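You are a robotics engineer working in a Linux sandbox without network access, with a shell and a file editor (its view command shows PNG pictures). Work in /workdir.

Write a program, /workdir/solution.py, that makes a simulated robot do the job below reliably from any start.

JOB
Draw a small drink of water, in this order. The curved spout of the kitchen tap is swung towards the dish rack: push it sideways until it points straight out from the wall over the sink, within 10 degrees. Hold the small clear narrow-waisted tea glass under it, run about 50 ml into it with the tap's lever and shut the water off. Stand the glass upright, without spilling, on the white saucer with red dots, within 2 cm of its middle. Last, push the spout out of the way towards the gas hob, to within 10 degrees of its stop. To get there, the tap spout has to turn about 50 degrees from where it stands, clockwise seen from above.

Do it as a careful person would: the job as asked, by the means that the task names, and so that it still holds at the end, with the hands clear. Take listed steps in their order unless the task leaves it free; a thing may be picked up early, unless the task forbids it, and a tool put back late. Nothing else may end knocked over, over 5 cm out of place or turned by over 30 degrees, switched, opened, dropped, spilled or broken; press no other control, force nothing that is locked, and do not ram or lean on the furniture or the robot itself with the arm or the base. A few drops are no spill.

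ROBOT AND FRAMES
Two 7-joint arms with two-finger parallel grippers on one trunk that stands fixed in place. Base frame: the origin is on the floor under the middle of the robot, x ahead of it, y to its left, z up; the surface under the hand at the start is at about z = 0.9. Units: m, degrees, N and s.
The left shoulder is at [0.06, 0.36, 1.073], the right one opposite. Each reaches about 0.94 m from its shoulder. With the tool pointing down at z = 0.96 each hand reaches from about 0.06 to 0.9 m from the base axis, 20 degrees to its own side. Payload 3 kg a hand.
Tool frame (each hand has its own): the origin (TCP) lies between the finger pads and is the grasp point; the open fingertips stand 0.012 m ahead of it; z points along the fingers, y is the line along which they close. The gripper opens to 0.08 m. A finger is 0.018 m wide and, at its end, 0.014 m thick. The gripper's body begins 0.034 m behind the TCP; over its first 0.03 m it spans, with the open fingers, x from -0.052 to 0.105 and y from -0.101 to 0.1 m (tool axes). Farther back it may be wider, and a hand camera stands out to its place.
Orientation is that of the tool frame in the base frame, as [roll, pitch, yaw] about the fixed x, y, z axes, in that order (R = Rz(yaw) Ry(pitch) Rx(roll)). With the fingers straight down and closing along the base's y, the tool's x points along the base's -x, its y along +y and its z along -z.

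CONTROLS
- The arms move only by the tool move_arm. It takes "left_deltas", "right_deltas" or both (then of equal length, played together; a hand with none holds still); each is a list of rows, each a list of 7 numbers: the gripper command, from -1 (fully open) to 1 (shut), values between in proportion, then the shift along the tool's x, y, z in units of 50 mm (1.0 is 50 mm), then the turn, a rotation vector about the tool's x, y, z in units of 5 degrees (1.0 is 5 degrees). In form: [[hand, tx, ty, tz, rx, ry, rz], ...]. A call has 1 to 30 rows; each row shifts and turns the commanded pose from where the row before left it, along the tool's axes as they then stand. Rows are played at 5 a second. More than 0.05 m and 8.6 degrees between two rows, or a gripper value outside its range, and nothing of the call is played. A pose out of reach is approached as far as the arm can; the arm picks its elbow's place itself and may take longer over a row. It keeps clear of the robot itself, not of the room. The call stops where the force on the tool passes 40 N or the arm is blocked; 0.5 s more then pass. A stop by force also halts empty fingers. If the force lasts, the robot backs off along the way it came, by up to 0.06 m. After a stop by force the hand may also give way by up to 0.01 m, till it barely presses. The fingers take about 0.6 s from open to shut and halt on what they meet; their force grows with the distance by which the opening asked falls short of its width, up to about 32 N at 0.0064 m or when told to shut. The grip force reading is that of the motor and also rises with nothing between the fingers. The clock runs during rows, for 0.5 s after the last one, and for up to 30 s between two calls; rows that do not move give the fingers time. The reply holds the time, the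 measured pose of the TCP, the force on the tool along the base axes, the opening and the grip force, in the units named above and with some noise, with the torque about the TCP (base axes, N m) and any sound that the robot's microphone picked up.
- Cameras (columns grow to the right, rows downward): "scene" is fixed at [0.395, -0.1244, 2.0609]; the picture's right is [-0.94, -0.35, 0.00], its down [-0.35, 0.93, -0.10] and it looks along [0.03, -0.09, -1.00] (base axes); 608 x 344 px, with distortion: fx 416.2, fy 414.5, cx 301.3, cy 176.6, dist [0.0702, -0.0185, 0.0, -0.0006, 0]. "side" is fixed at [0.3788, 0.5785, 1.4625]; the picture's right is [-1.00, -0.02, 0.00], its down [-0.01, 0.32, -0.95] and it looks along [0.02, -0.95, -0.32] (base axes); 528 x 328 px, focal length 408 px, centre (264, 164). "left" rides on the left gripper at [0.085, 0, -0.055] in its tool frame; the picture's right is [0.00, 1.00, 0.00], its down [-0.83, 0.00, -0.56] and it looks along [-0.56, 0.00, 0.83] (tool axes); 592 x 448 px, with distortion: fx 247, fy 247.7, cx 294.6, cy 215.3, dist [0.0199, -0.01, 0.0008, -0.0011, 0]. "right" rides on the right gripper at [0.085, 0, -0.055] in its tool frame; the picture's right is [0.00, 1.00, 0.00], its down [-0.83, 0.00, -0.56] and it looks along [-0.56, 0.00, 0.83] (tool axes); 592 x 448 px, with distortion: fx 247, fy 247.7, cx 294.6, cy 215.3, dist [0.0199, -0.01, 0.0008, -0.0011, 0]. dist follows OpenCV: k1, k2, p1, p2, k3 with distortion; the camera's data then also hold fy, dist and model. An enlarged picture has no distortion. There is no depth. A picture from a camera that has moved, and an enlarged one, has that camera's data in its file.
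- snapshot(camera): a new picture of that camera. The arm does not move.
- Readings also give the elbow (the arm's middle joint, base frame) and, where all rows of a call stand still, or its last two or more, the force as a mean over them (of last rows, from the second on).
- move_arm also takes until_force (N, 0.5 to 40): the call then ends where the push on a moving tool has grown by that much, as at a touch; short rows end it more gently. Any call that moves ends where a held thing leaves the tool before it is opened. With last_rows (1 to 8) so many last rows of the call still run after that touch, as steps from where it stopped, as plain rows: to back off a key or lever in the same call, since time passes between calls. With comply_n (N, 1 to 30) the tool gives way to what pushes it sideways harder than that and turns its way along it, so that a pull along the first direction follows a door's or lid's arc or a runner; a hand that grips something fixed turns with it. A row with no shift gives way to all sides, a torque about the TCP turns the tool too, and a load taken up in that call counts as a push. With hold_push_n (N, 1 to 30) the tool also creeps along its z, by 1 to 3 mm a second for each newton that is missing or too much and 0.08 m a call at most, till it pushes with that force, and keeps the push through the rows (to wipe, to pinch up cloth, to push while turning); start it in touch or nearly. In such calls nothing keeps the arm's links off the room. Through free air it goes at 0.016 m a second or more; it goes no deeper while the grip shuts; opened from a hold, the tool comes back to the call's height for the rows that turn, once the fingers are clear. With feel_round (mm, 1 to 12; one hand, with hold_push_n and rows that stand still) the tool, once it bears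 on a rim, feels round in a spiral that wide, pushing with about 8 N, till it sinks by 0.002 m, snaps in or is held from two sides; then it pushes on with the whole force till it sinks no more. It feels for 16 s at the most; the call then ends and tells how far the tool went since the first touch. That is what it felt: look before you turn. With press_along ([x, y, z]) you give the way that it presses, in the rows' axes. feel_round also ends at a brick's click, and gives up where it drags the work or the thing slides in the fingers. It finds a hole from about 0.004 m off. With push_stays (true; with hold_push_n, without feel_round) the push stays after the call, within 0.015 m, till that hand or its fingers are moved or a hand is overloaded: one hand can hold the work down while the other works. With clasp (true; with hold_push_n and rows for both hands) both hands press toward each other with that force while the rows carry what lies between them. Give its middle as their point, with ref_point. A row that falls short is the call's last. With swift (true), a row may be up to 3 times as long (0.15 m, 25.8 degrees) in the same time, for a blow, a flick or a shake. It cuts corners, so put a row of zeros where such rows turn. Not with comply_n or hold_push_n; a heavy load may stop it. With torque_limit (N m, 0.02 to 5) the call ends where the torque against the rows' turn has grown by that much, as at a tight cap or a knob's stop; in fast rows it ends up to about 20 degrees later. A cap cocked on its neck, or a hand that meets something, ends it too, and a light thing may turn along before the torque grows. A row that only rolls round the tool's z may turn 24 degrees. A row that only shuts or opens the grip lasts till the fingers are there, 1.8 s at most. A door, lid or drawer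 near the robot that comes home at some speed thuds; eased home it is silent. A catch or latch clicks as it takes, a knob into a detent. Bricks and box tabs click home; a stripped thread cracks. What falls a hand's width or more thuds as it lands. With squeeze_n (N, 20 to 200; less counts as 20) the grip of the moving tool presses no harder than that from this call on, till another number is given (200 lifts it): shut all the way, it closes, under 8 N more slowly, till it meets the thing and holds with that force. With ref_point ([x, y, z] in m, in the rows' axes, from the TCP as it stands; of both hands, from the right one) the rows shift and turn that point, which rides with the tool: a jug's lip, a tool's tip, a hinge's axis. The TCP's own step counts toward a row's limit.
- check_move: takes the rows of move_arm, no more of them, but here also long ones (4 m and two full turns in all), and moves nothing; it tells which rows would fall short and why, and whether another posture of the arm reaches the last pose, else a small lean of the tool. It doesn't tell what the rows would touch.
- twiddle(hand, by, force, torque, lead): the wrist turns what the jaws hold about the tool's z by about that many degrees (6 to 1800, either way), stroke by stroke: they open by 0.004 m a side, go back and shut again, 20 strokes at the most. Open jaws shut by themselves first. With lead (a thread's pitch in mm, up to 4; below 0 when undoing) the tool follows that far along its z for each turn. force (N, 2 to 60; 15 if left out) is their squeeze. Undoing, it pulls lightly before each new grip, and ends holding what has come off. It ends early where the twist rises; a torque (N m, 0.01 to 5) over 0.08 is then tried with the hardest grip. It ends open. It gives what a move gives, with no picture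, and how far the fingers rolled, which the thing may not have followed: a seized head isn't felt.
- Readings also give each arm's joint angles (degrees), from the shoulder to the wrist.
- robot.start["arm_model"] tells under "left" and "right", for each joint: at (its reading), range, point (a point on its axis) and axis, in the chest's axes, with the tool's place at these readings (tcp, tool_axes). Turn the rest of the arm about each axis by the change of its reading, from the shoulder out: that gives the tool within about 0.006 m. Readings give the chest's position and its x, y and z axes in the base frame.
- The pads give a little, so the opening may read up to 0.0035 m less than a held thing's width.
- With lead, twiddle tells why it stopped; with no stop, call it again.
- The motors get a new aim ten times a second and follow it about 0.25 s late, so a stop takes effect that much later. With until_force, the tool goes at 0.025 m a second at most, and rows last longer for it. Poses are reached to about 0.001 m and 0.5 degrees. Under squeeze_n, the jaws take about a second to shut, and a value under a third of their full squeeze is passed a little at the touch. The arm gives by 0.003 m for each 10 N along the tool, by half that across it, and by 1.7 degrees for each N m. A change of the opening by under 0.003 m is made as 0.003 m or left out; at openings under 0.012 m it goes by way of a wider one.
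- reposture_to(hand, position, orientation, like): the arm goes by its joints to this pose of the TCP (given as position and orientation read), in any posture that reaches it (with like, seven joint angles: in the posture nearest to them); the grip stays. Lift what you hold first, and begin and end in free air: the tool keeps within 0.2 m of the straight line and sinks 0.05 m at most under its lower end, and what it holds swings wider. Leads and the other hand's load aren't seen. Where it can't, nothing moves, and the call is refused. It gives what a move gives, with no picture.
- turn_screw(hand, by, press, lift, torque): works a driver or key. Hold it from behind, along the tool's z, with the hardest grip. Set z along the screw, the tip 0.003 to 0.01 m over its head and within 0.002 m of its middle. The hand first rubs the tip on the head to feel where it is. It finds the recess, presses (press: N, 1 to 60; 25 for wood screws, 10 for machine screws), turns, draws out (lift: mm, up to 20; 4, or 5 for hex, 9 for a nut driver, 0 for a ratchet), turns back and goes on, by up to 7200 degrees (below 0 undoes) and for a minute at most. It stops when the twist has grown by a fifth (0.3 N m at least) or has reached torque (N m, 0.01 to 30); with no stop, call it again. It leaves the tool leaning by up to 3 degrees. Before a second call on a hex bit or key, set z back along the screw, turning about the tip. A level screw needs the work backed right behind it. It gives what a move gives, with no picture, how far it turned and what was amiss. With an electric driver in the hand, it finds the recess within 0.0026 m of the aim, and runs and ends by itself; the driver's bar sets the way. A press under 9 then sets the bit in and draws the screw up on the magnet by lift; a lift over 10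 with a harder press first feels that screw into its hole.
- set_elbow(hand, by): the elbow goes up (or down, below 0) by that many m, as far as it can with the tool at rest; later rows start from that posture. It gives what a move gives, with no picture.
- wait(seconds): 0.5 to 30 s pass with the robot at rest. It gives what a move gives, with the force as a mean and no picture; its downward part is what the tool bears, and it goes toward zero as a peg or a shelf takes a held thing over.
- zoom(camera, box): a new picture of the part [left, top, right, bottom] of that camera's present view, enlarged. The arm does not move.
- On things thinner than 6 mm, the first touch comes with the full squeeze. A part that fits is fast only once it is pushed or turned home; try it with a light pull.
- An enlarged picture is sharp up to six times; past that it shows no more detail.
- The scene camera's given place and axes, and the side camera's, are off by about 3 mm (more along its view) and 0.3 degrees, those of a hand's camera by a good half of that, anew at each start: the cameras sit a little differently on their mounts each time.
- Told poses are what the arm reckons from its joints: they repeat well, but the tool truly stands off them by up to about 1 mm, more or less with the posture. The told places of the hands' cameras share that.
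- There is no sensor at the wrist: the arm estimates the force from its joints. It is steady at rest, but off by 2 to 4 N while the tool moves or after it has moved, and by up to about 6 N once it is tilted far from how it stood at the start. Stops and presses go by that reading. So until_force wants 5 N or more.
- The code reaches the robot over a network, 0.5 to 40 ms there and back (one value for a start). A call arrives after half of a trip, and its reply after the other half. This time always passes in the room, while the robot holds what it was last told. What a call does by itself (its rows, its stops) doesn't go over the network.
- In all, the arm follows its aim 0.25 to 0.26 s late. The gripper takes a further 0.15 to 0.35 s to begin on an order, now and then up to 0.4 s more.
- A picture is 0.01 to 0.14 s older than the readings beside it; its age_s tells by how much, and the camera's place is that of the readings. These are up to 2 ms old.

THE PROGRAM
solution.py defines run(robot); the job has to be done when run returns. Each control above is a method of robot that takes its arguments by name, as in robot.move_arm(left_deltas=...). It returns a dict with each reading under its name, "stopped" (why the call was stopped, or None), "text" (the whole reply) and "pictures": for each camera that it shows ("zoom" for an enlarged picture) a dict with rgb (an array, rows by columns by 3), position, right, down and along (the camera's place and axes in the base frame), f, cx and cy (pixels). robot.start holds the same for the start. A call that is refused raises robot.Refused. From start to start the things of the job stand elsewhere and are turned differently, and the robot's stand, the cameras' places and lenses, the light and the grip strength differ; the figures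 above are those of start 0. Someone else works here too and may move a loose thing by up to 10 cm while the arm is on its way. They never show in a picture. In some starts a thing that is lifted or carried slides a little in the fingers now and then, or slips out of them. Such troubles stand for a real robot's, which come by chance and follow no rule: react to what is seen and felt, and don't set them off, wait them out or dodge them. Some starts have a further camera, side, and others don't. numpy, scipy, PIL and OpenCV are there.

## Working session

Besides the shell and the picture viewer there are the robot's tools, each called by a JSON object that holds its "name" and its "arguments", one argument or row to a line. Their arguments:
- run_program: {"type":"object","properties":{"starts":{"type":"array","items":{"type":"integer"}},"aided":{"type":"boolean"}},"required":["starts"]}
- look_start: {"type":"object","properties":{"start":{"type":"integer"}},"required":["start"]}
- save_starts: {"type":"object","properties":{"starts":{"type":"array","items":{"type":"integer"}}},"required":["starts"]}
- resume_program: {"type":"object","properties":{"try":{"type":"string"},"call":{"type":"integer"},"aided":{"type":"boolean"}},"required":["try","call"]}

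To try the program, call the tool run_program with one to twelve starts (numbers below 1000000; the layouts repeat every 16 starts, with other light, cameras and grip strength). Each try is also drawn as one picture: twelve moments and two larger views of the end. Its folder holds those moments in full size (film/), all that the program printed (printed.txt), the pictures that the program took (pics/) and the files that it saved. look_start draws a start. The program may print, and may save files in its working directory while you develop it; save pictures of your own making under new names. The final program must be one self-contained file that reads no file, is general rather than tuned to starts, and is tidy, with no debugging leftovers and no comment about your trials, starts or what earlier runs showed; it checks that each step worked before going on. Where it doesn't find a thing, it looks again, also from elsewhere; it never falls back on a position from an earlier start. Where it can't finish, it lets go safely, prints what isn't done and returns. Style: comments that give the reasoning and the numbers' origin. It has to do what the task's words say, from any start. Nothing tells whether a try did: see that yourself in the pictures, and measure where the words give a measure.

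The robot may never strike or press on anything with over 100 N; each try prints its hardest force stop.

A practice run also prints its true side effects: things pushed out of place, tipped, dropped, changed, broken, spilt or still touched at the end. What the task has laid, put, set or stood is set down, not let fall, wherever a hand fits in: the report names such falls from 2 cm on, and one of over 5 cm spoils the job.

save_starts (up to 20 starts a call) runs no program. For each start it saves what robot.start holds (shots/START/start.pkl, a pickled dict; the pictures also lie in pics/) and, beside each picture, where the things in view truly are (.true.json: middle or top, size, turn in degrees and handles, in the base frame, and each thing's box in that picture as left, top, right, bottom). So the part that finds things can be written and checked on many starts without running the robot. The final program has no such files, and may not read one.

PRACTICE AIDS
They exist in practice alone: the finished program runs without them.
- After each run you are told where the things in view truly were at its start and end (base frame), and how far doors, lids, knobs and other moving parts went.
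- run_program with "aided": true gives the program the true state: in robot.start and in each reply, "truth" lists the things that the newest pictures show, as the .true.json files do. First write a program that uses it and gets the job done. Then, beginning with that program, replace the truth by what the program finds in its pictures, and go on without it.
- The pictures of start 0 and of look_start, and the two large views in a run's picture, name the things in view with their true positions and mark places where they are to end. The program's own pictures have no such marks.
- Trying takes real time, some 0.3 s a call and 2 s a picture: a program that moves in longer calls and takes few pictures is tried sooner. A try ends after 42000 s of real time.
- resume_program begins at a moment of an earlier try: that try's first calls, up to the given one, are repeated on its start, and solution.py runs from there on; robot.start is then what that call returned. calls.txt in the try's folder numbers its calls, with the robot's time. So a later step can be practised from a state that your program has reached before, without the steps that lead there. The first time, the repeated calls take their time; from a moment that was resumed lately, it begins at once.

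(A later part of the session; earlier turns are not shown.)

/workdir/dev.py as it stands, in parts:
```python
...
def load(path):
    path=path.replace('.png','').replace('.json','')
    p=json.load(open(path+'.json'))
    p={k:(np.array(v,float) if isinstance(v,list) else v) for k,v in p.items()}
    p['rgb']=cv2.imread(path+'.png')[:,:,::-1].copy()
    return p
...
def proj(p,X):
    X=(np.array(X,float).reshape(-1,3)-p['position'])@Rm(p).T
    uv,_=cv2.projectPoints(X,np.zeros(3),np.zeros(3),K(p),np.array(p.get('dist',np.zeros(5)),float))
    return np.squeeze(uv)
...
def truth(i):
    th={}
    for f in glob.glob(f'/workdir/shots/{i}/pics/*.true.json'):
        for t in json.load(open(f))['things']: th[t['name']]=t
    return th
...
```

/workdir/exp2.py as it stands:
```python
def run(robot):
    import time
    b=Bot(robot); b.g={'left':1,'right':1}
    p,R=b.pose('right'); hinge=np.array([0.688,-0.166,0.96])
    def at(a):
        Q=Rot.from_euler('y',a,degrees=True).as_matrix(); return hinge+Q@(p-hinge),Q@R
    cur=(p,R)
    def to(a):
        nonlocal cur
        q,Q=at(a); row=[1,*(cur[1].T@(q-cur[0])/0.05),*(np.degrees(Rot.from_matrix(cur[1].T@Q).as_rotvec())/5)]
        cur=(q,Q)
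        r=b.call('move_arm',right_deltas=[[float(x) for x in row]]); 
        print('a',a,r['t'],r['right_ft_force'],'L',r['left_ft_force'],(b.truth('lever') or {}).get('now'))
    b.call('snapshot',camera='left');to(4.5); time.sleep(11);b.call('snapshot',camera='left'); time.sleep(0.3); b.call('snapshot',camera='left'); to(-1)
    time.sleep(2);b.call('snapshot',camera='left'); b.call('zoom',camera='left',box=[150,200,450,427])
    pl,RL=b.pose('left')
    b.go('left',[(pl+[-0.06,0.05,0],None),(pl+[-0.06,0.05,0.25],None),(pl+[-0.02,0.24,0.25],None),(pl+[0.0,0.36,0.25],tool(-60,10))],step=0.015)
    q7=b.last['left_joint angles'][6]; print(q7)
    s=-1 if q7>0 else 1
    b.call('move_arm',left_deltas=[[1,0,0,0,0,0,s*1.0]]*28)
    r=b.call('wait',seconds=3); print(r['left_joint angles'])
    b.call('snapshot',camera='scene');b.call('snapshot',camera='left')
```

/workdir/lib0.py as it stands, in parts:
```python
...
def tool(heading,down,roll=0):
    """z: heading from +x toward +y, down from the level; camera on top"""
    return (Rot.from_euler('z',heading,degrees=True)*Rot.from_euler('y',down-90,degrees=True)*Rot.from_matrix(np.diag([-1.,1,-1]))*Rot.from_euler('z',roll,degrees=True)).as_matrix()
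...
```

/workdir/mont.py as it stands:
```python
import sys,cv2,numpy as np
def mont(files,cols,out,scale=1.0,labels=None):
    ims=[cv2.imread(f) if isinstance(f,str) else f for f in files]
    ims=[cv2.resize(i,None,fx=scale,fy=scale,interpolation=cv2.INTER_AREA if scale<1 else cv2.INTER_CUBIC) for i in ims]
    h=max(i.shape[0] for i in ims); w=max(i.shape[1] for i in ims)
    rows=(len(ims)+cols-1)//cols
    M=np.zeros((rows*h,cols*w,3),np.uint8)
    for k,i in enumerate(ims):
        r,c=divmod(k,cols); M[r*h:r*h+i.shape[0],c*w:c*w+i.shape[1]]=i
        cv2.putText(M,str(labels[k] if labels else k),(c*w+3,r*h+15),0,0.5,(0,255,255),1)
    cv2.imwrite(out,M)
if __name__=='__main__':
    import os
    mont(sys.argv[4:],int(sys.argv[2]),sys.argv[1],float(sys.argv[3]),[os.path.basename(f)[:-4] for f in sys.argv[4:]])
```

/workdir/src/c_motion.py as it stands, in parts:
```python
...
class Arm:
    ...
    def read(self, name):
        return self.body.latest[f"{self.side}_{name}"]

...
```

View /workdir/v/a.png

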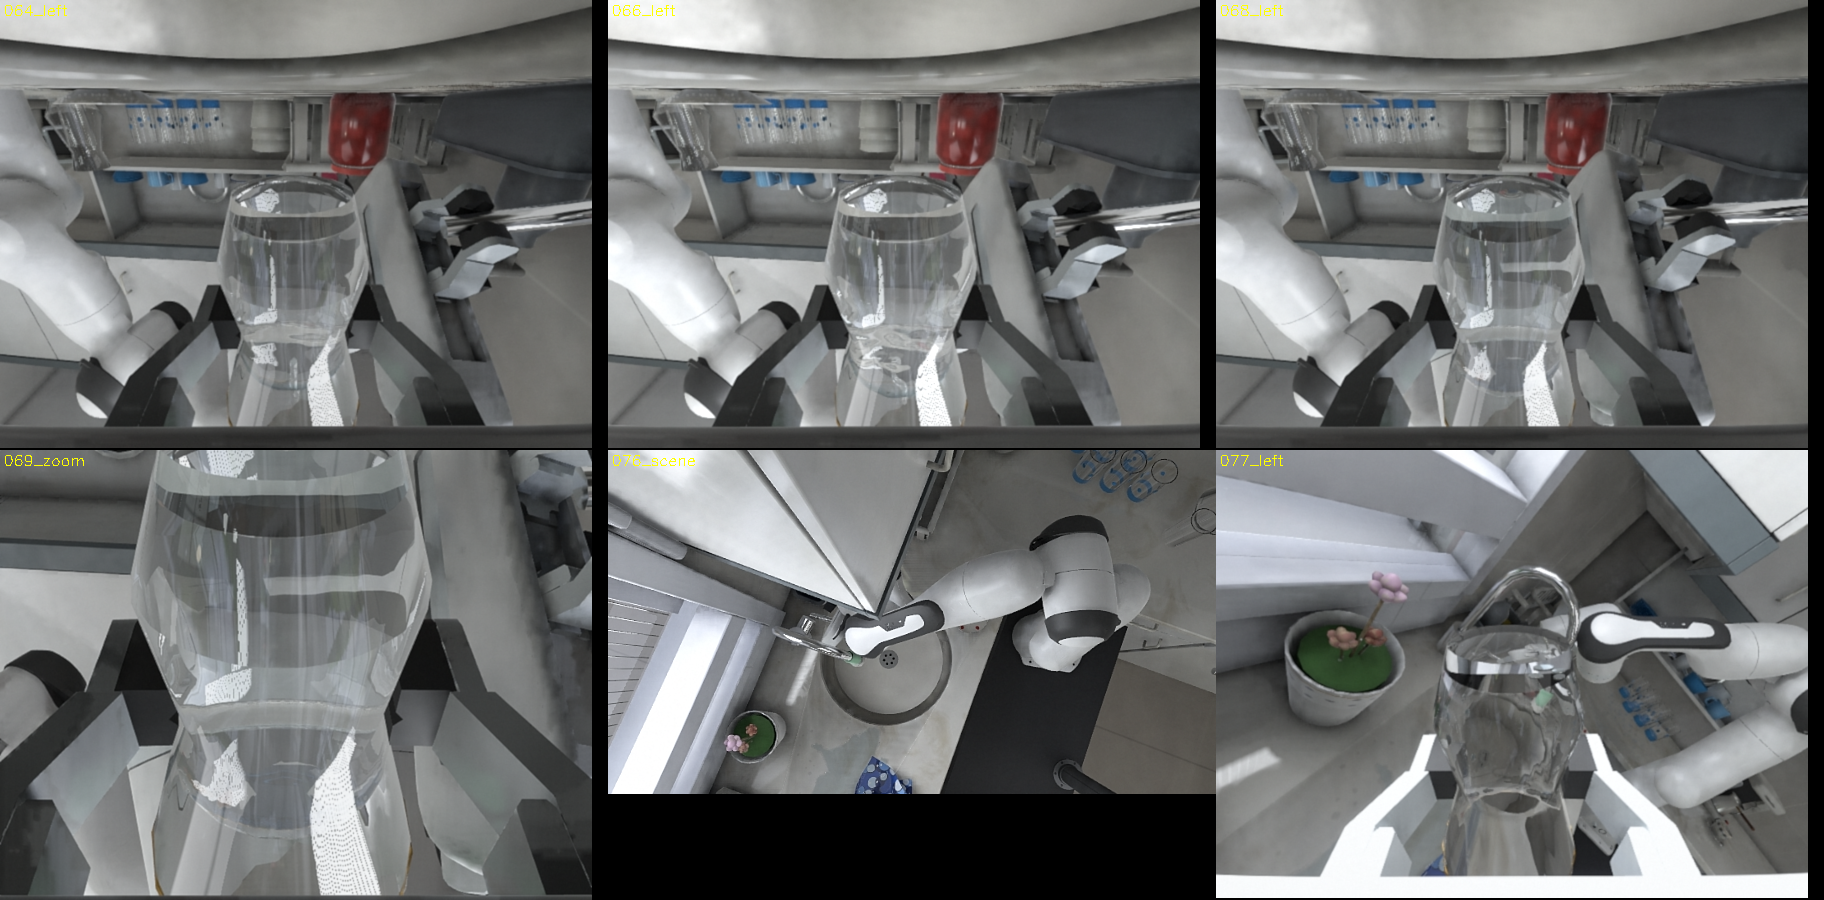

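```bash
cd /workdir; python3 - <<'E'
s=open('exp2.py').read()
s=s.replace("to(4.5); time.sleep(11)","to(4.5); time.sleep(9.0)").replace("(pl+[0.0,0.36,0.25],tool(-60,10))]","(pl+[0.0,0.36,0.25],tool(-60,10)),([0.6,0.55,1.35],tool(10,10)),([0.3,0.95,1.35],tool(60,10)),([0.0,1.0,1.3],tool(90,10))]")
open('exp2.py','w').write(s)
E
cat lib0.py exp2.py > solution.py
```

```text
(no output)
```

{"name": "resume_program", "arguments": {
  "try": "007_start0",
  "call": 49,
  "aided": true
}}

```text
start 0: the program ran to its end; ended at 107 s after 14 calls; force stops 1, the hardest at 46 N; side effects: tea glass tipped; spilled 45 ml or g; tea glass is still touched; tap lever is still touched; something was spilt; picture: runs/013_start0/film.png
truly, at the start (base frame, m): tap spout middle [0.638, -0.173, 1.117], turned to 50.0 degrees (shut -35.0, open 50.0); tea glass middle [0.407, -0.568, 0.943], turned 173.0 degrees; tea saucer middle [0.288, -0.326, 0.908], turned -161.0 degrees; glass wall cupboard door middle [0.478, -0.321, 1.754], turned to 0.0 degrees (shut 0.0, open 92.0); serving spoon middle [0.53, -0.521, 1.005], turned 119.0 degrees; silk posy in foam middle [0.69, 0.16, 1.026], turned -90.0 degrees; lace pot middle [0.69, 0.158, 0.963], turned -90.0 degrees
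truly, at the end (base frame, m): tap spout middle [0.604, -0.101, 1.117], turned to 0.7 degrees (shut -35.0, open 50.0); tea glass middle [0.586, 0.533, 1.346], turned 20.0 degrees; tea saucer middle [0.288, -0.326, 0.908], turned -161.0 degrees; kitchen tap lever middle [0.644, -0.17, 0.967], turned to -0.0 degrees (shut 0.0, open 48.0); washing-up liquid dispenser middle [0.715, -0.255, 0.968], turned -90.0 degrees; soap pump middle [0.7, -0.255, 1.06], slid to -0.0 (shut 0.0, open 0.014); sink caddy middle [0.715, -0.3, 0.927], turned -90.0 degrees; upper steel teapot middle [0.635, 0.543, 1.142], turned -90.0 degrees; jar of pepper paste middle [0.58, -0.4, 0.95], turned -94.0 degrees; lower steel kettle middle [0.635, 0.544, 1.042], turned -90.0 degrees; silk posy in foam middle [0.69, 0.16, 1.026], turned -90.0 degrees; lace pot middle [0.69, 0.158, 0.963], turned -90.0 degrees; pressure cooker lid middle [0.615, 0.901, 1.142], turned -86.0 degrees; back right hob knob middle [0.64, 0.375, 0.97], turned to 0.0 degrees (shut 0.0, open 160.0); kitchen window middle [0.479, 0.72, 1.68], turned to 141.4 degrees (shut 0.0, open 143.0); blue plastic tray middle [0.776, 0.785, 1.065], turned -90.0 degrees
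truly, parts that move: tap spout turns from -35 (shut) to 50 (open) degrees: 50 at the start, 0.7 to 50 on the way, 0.7 at the end; glass wall cupboard door turns from 0 (shut) to 92 (open) degrees: 0 at the start, 0 to 0 on the way, 0 at the end; kitchen tap lever turns from 0 (shut) to 48 (open) degrees: 0 at the start, 0 to 4.3 on the way, -0 at the end; soap pump slides from 0 (shut) to 14 (open) mm: -0 at the start, -0 to -0 on the way, -0 at the end; back right hob knob turns from 0 (shut) to 160 (open) degrees: 0 at the start, 0 to 0 on the way, 0 at the end; kitchen window turns from 0 (shut) to 143 (open) degrees: 141.4 at the start, 141.4 to 141.4 on the way, 141.4 at the end
a 4.5 70.1 [-3.3, -0.8, -1.7] L [0.0, 0.4, -1.7] 4.3
a -1 80.2 [-2.7, 1.9, 3.6] L [0.2, 0.7, -1.8] -0.0
97.5 left [0.591, 0.5285, 1.3413] [-178.4, 80.0, -173.7] F [-4.1, 0.9, -1.6] None T [0.06, -0.12, -0.17] w 0.0384 17.6 q [-8.8, -23.0, -1.9, 124.5, 103.7, 5.8, -105.2] stopped in row 7 (left hand): the force on the tool passed its limit at 46 N (the readings are from after the stop); the commanded pose is now the measured one [] ["left joints allow a turn about the tool's z of: [110.0, -300.0]", 'stops so far: 1, the hardest at 46 N', 'stopped in row 7 (left hand): the force on the tool passed its limit at 46 N (the readings are from after the stop); the commanded pose is now the measured one']
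-105.2
[-111.7, -78.2, 52.4, 133.4, 128.4, 74.4, -208.5]
```

```bash
cd /workdir; python3 mont.py v/a.png 3 1 $(ls runs/013_start0/pics/*.png | tail -6)
```

```text
(no output)
```

View /workdir/v/a.png

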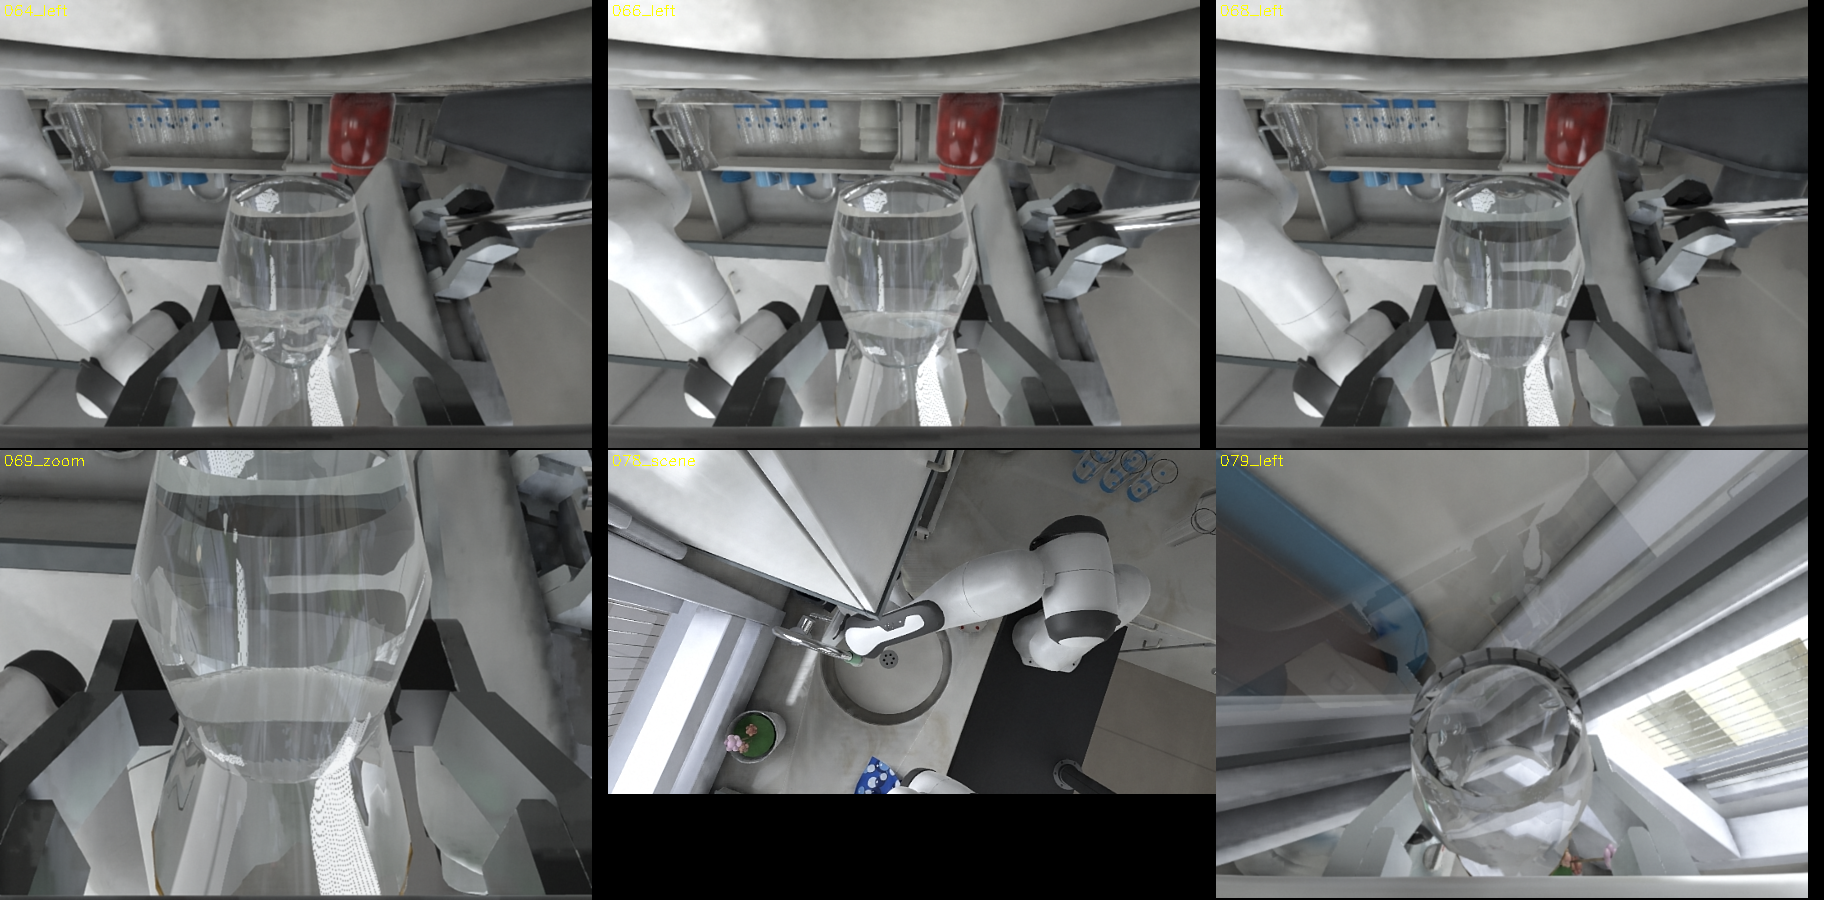

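```bash
cd /workdir; cat > t8.py <<'E'
from dev import *
foot=np.array([0.515,-0.1,0.935])
hs=np.arange(0,0.075,0.0005)
HP=[0,0.022,0.050,0.087];RP=np.array([0.0178,0.0238,0.0187,0.0268])
rs=np.interp(hs,HP,RP)-0.002
def unwrap(p):
    d=p['position']-foot; a0=np.arctan2(d[1],d[0]); az=a0+np.radians(np.linspace(-50,50,61))
    X=foot+np.stack([rs[:,None]*np.cos(az),rs[:,None]*np.sin(az),hs[:,None]+0*az],-1)
    uv=proj(p,X).reshape(len(hs),-1,2).astype('f4')
    return cv2.remap(cv2.GaussianBlur(p['rgb'].astype('f4'),(0,0),0.7),uv[...,0],uv[...,1],cv2.INTER_LINEAR)
for run in ('011','012','013'):
    U=[unwrap(load(f'runs/{run}_start0/pics/{n}_left.png')) for n in('062','064','066','068')]
    for a,b in ((1,2),(0,3)):
        a,b=U[a],U[b]
        g=np.median(b/(a+1e-3),axis=(0,1)); d=np.median(np.abs(b-g*a).mean(-1),1)
        noise=np.percentile(d,15); on=np.nonzero(d>3*noise+2)[0]
        print(run,noise,hs[on[-1]],np.round(d[on[-1]-5:on[-1]+4],1))
E
python3 t8.py; grep -h -A0 window shots/*/pics/*.true.json | python3 -c "
import sys,re
print(set(re.findall(r'\{\"name\": \"kitchen window\".*?shut_open[^}]*',sys.stdin.read())).pop())"; grep -n "lever" runs/008_start0/printed.txt | head -0; python3 - <<'E'
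import sys; sys.path.insert(0,'/workdir')
from dev import *
for i in range(16):
    t=truth(i)
    if 'kitchen window' in t:
        w=t['kitchen window']; P=np.array(t['tap spout']['pivot']) if 'tap spout' in t else None
        if P is not None: P[2]=0; print(i,np.array(w['centre'])-P,np.array(w['pivot'])-P,np.array(w['handles'])-P,w['now'])
E
```

```text
011 0.6765035 0.043500000000000004 [ 7.8 10.   9.8 10.2  7.7  6.2  3.5  2.4  2.1]
011 2.7378461 0.042 [11.7 17.6 18.7 19.7 16.1 11.3  5.8  4.6  3.5]
012 0.58158606 0.064 [ 6.2 12.8 16.3 13.9  8.6  4.2  1.9  1.5  1.1]
012 5.0054517 0.06 [16.8 16.  15.3 15.9 17.4 19.1 16.8 14.1  8.4]
013 0.555108 0.0525 [18.1 15.2  9.9  8.7 13.3  8.8  2.9  2.5  1.1]
013 2.7545826 0.052000000000000005 [13.7 14.3 17.  14.5 15.  11.8  8.2  3.5  2.9]Traceback (most recent call last):
  File "<string>", line 3, in <module>
    print(set(re.findall(r'\{"name": "kitchen window".*?shut_open[^}]*',sys.stdin.read())).pop())
          ~~~~~~~~~~~~~~~~~~~~~~~~~~~~~~~~~~~~~~~~~~~~~~~~~~~~~~~~~~~~~~~~~~~~~~~~~~~~~~~~~~~~^^
KeyError: 'pop from an empty set'
```

```bash
cd /workdir; python3 mont.py v/a.png 4 0.8 $(for i in $(seq 0 15); do echo shots/$i/pics/000_right.png; done); python3 mont.py v/b.png 4 0.8 $(for i in $(seq 0 15); do echo shots/$i/pics/000_left.png; done); python3 - <<'E'
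import sys; sys.path.insert(0,'/workdir')
from dev import *
for i in range(16):
    t=truth(i); s=pickle.load(open(f'shots/{i}/start.pkl','rb'))
    print(i,t['tap spout']['pivot'][:2] if 'tap spout' in t else None,t['tap spout']['now'],'G',t['tea glass']['centre'][:2] if 'tea glass' in t else None,'S',t['tea saucer']['centre'][:2] if 'tea saucer' in t else None,s['left_position'],s['right_position'],s['left_orientation'],list(s['pictures']),s['pictures']['right']['rgb'].shape,s['pictures']['right']['f'])
E
```

```text
0 [0.7, -0.1] 50.0 G [0.407, -0.568] S [0.288, -0.326] [0.4822, 0.0575, 1.3376] [0.3414, -0.345, 1.3782] [180.0, 0.0, -180.0] ['scene', 'right', 'left', 'side'] (448, 592, 3) 247.0
1 [0.7, -0.15] 50.0 G [0.172, -0.565] S [0.333, -0.628] [0.4105, 0.0013, 1.3555] [0.3588, -0.4216, 1.4122] [-180.0, 0.0, 180.0] ['scene', 'right', 'left', 'side'] (448, 592, 3) 247.0
2 [0.7, -0.1] 50.0 G [0.343, -0.512] S [0.353, -0.354] [0.4078, 0.0465, 1.3642] [0.3509, -0.3353, 1.4055] [-180.0, 0.0, -180.0] ['scene', 'right', 'left', 'side'] (448, 592, 3) 247.0
3 [0.8, -0.15] 50.0 G [0.402, -0.417] S [0.462, -0.586] [0.4806, 0.0656, 1.3384] [0.4364, -0.4978, 1.3871] [180.0, 0.0, -180.0] ['scene', 'right', 'left', 'side'] (448, 592, 3) 247.0
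4 [0.7, -0.15] 50.0 G [0.335, -0.478] S [0.321, -0.604] [0.4097, -0.0225, 1.3325] [0.3492, -0.4492, 1.333] [180.0, 0.0, 180.0] ['scene', 'right', 'left', 'side'] (448, 592, 3) 247.0
5 [0.75, -0.1] 50.0 G [0.413, -0.634] S [0.303, -0.569] [0.3351, 0.0287, 1.4147] [0.4186, -0.4397, 1.4064] [180.0, -0.1, -180.0] ['scene', 'right', 'left', 'side'] (448, 592, 3) 247.0
6 [0.75, -0.1] 50.0 G [0.291, -0.608] S [0.469, -0.362] [0.4074, 0.0503, 1.3549] [0.3867, -0.2928, 1.3514] [-179.9, 0.1, 179.9] ['scene', 'right', 'left', 'side'] (448, 592, 3) 247.0
7 [0.75, -0.15] 50.0 G [0.32, -0.552] S [0.356, -0.366] [0.4095, -0.0308, 1.3457] [0.3613, -0.324, 1.4207] [-180.0, 0.0, -180.0] ['scene', 'right', 'left', 'side'] (448, 592, 3) 247.0
8 [0.75, -0.2] 50.0 G [0.329, -0.559] S [0.37, -0.413] [0.4094, -0.0331, 1.3378] [0.384, -0.362, 1.3793] [-180.0, 0.0, -179.9] ['scene', 'right', 'left', 'side'] (448, 592, 3) 247.0
9 [0.7, -0.2] 50.0 G [0.475, -0.467] S [0.332, -0.635] [0.3327, -0.046, 1.3567] [0.3008, -0.3806, 1.397] [180.0, 0.1, 179.9] ['scene', 'right', 'left', 'side'] (448, 592, 3) 247.0
10 [0.75, -0.15] 50.0 G [0.365, -0.659] S [0.49, -0.473] [0.3353, -0.02, 1.3976] [0.4061, -0.4195, 1.4134] [-180.0, 0.0, 180.0] ['scene', 'right', 'left', 'side'] (448, 592, 3) 247.0
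11 [0.7, -0.15] 50.0 G [0.29, -0.704] S [0.376, -0.46] [0.3358, -0.0151, 1.4215] [0.4037, -0.5383, 1.3455] [-180.0, 0.0, 180.0] ['scene', 'right', 'left', 'side'] (448, 592, 3) 247.0
12 [0.85, -0.1] 50.0 G [0.538, -0.584] S [0.492, -0.417] [0.4793, 0.0749, 1.3382] [0.4756, -0.4324, 1.356] [180.0, 0.0, 180.0] ['scene', 'right', 'left', 'side'] (448, 592, 3) 247.0
13 [0.8, -0.15] 50.0 G [0.478, -0.438] S [0.409, -0.67] [0.4827, 0.0511, 1.3404] [0.3305, -0.3548, 1.4362] [-180.0, 0.0, 180.0] ['scene', 'right', 'left', 'side'] (448, 592, 3) 247.0
14 [0.85, -0.1] 50.0 G [0.426, -0.524] S [0.41, -0.278] [0.4746, 0.0995, 1.3443] [0.4776, -0.4437, 1.3427] [180.0, 0.1, -180.0] ['scene', 'right', 'left', 'side'] (448, 592, 3) 247.0
15 [0.7, -0.15] 50.0 G [0.202, -0.568] S [0.386, -0.415] [0.335, -0.0264, 1.3595] [0.3833, -0.483, 1.3845] [-180.0, 0.0, -180.0] ['scene', 'right', 'left', 'side'] (448, 592, 3) 247.0
```

View /workdir/v/a.png

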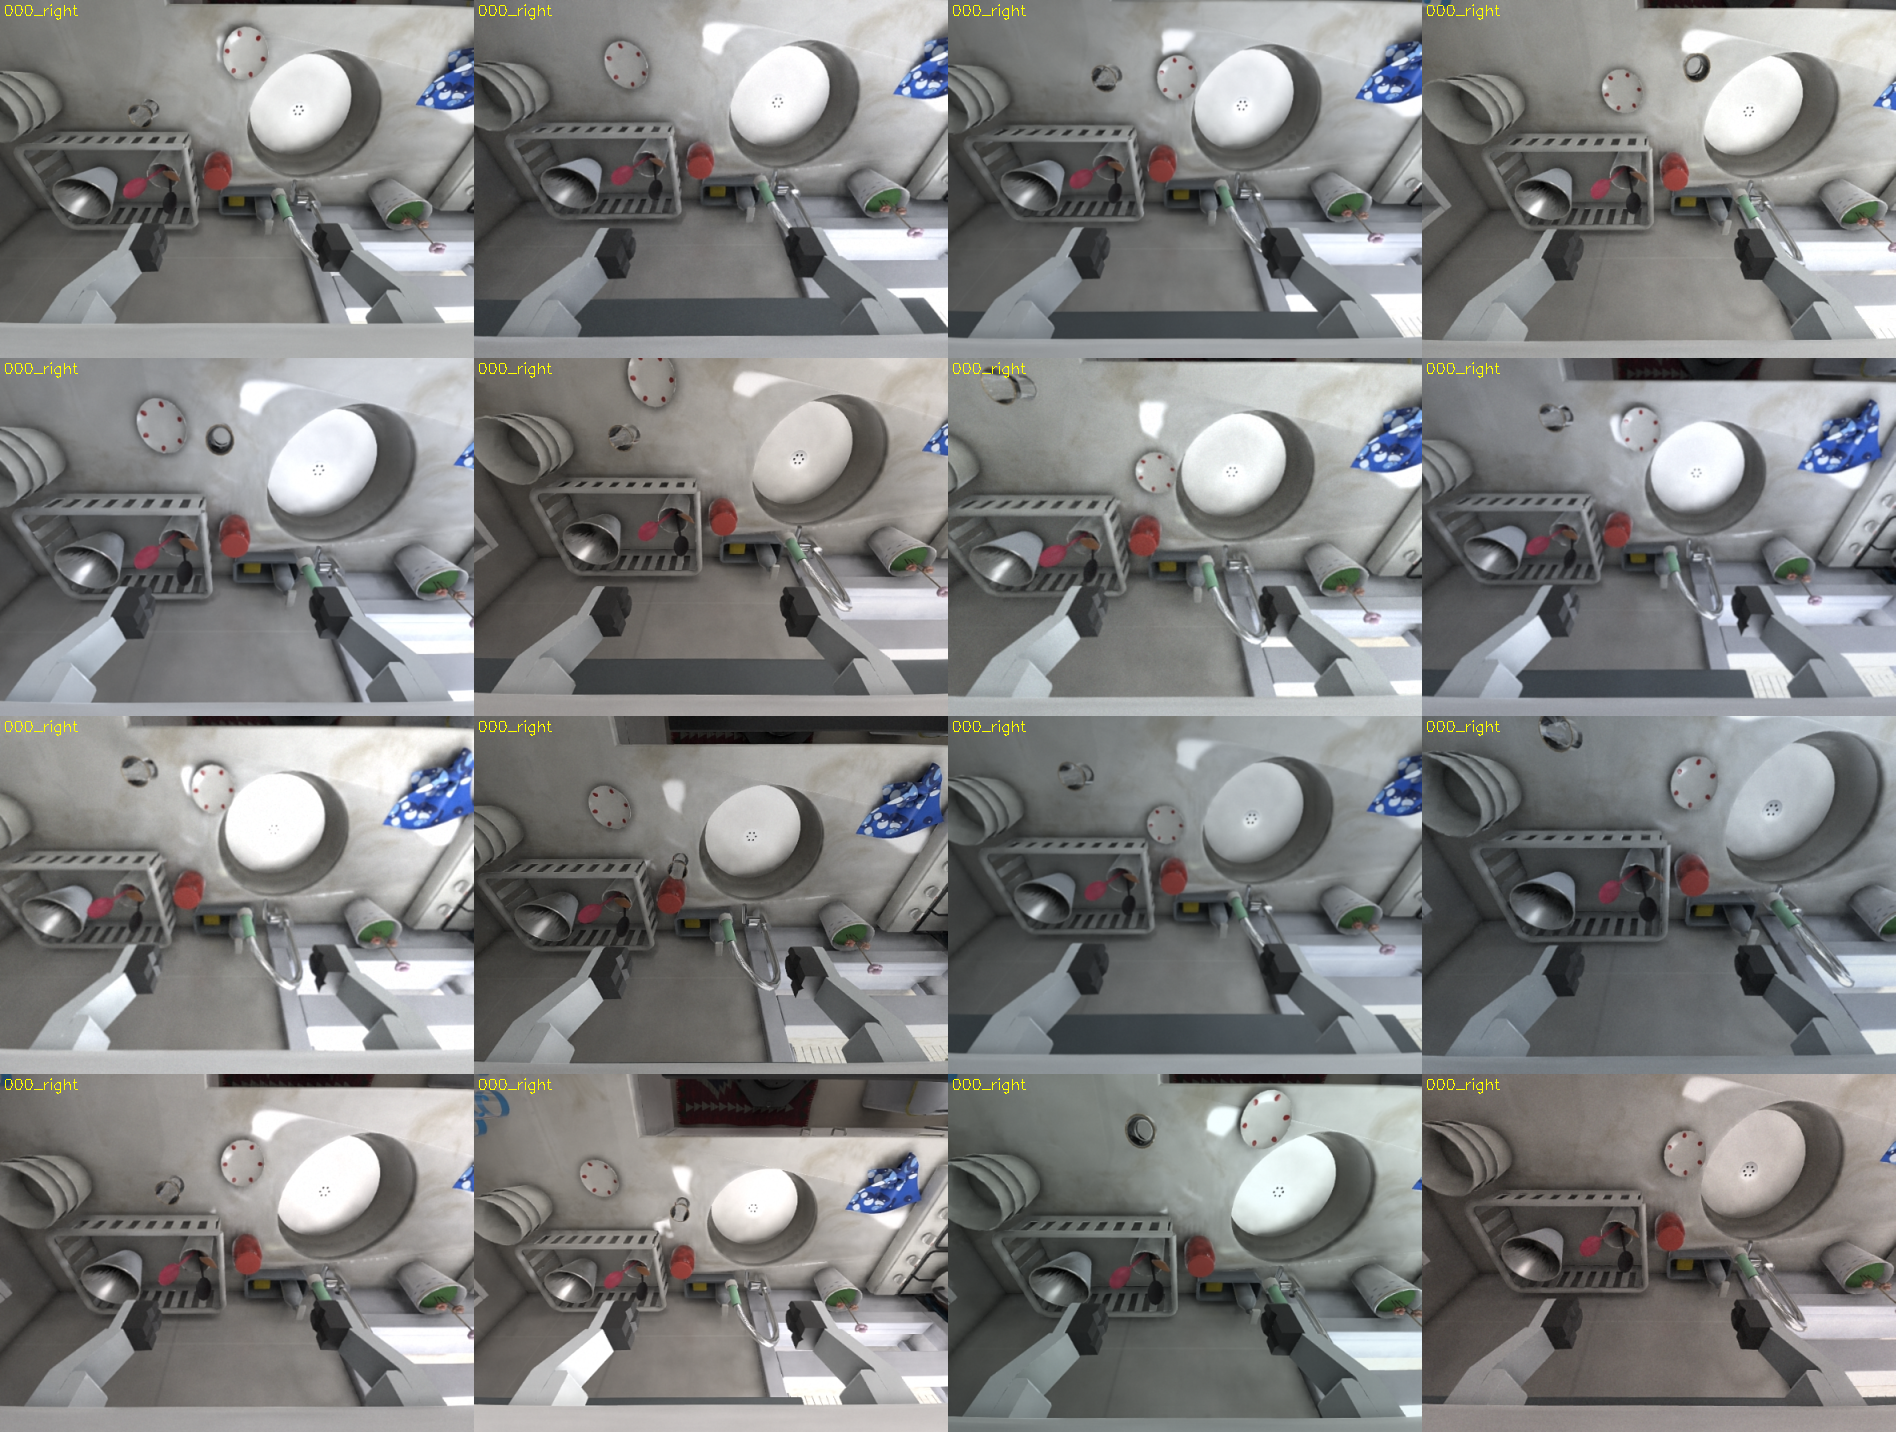

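View /workdir/v/b.png

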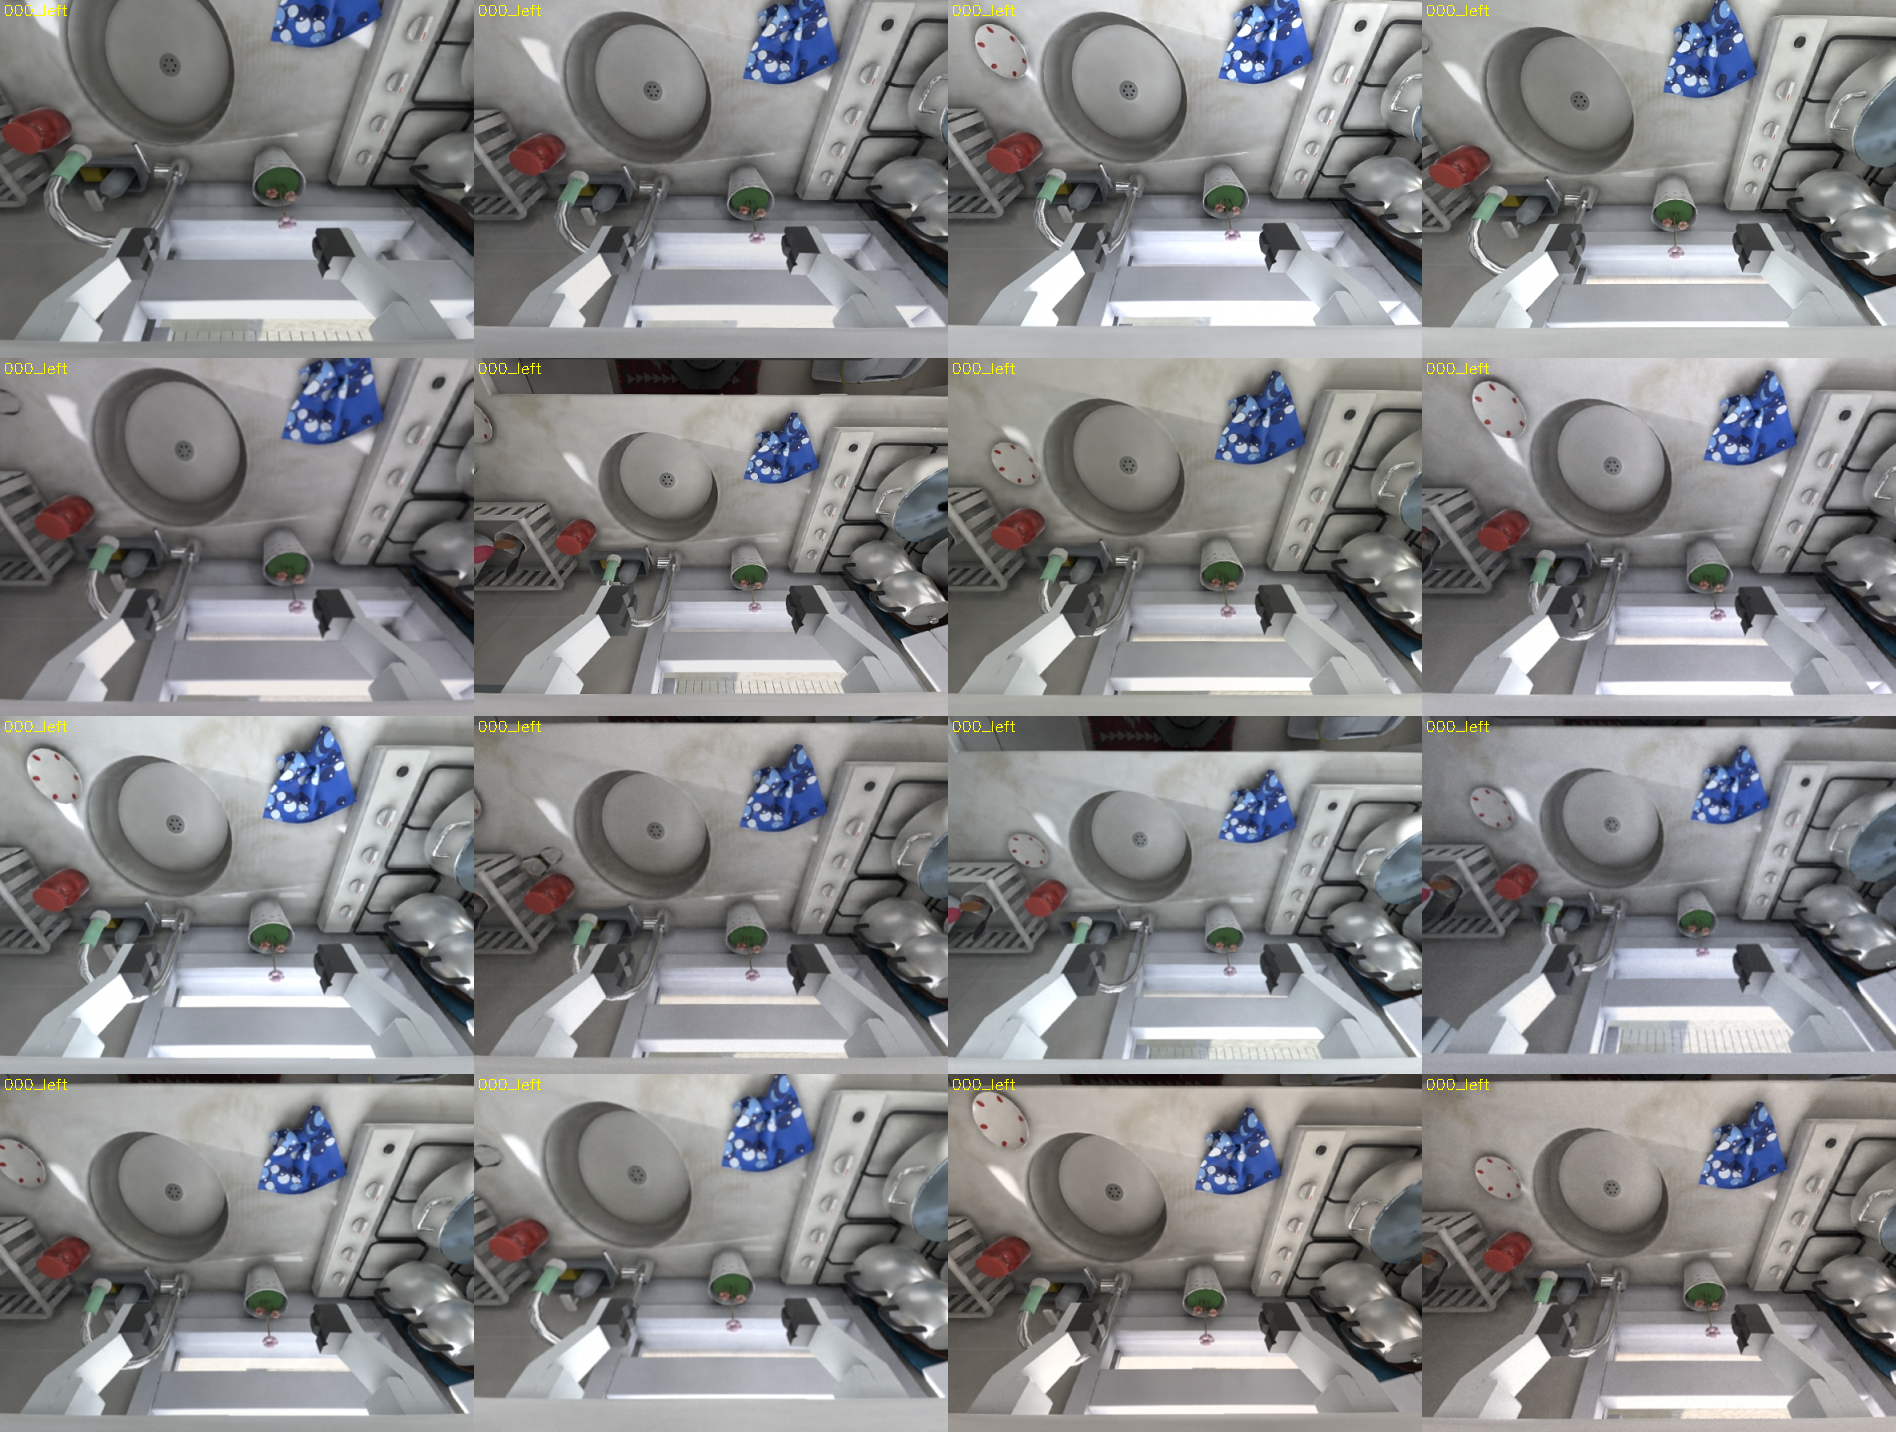

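{"name": "save_starts", "arguments": {
  "starts": [16,17,18,19,20,21,22,23,24,25,26,27,28,29,30,31,32,33,34,35]
}}

```text
shots/16: start.pkl, pics/000_scene.true.json, pics/000_right.true.json, pics/000_left.true.json, pics/000_side.true.json
shots/17: start.pkl, pics/000_scene.true.json, pics/000_right.true.json, pics/000_left.true.json, pics/000_side.true.json
shots/18: start.pkl, pics/000_scene.true.json, pics/000_right.true.json, pics/000_left.true.json, pics/000_side.true.json
shots/19: start.pkl, pics/000_scene.true.json, pics/000_right.true.json, pics/000_left.true.json, pics/000_side.true.json
shots/20: start.pkl, pics/000_scene.true.json, pics/000_right.true.json, pics/000_left.true.json, pics/000_side.true.json
shots/21: start.pkl, pics/000_scene.true.json, pics/000_right.true.json, pics/000_left.true.json, pics/000_side.true.json
shots/22: start.pkl, pics/000_scene.true.json, pics/000_right.true.json, pics/000_left.true.json, pics/000_side.true.json
shots/23: start.pkl, pics/000_scene.true.json, pics/000_right.true.json, pics/000_left.true.json, pics/000_side.true.json
shots/24: start.pkl, pics/000_scene.true.json, pics/000_right.true.json, pics/000_left.true.json, pics/000_side.true.json
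shots/25: start.pkl, pics/000_scene.true.json, pics/000_right.true.json, pics/000_left.true.json, pics/000_side.true.json
shots/26: start.pkl, pics/000_scene.true.json, pics/000_right.true.json, pics/000_left.true.json, pics/000_side.true.json
shots/27: start.pkl, pics/000_scene.true.json, pics/000_right.true.json, pics/000_left.true.json, pics/000_side.true.json
shots/28: start.pkl, pics/000_scene.true.json, pics/000_right.true.json, pics/000_left.true.json, pics/000_side.true.json
shots/29: start.pkl, pics/000_scene.true.json, pics/000_right.true.json, pics/000_left.true.json, pics/000_side.true.json
shots/30: start.pkl, pics/000_scene.true.json, pics/000_right.true.json, pics/000_left.true.json, pics/000_side.true.json
shots/31: start.pkl, pics/000_scene.true.json, pics/000_right.true.json, pics/000_left.true.json, pics/000_side.true.json
shots/32: start.pkl, pics/000_scene.true.json, pics/000_right.true.json, pics/000_left.true.json, pics/000_side.true.json
shots/33: start.pkl, pics/000_scene.true.json, pics/000_right.true.json, pics/000_left.true.json, pics/000_side.true.json
shots/34: start.pkl, pics/000_scene.true.json, pics/000_right.true.json, pics/000_left.true.json, pics/000_side.true.json
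shots/35: start.pkl, pics/000_scene.true.json, pics/000_right.true.json, pics/000_left.true.json, pics/000_side.true.json
```

```bash
cd /workdir; python3 mont.py v/a.png 3 1 runs/007_start0/pics/021_right.png runs/007_start0/pics/022_zoom.png runs/007_start0/pics/029_right.png runs/007_start0/pics/030_zoom.png runs/007_start0/pics/033_left.png runs/007_start0/pics/037_left.png runs/007_start0/pics/043_right.png runs/007_start0/pics/054_right.png runs/007_start0/pics/038_side.png; python3 -c "
import cv2; print(cv2.createLineSegmentDetector())"
```

```text
< cv2.LineSegmentDetector 0x7fef6b858c10>
```

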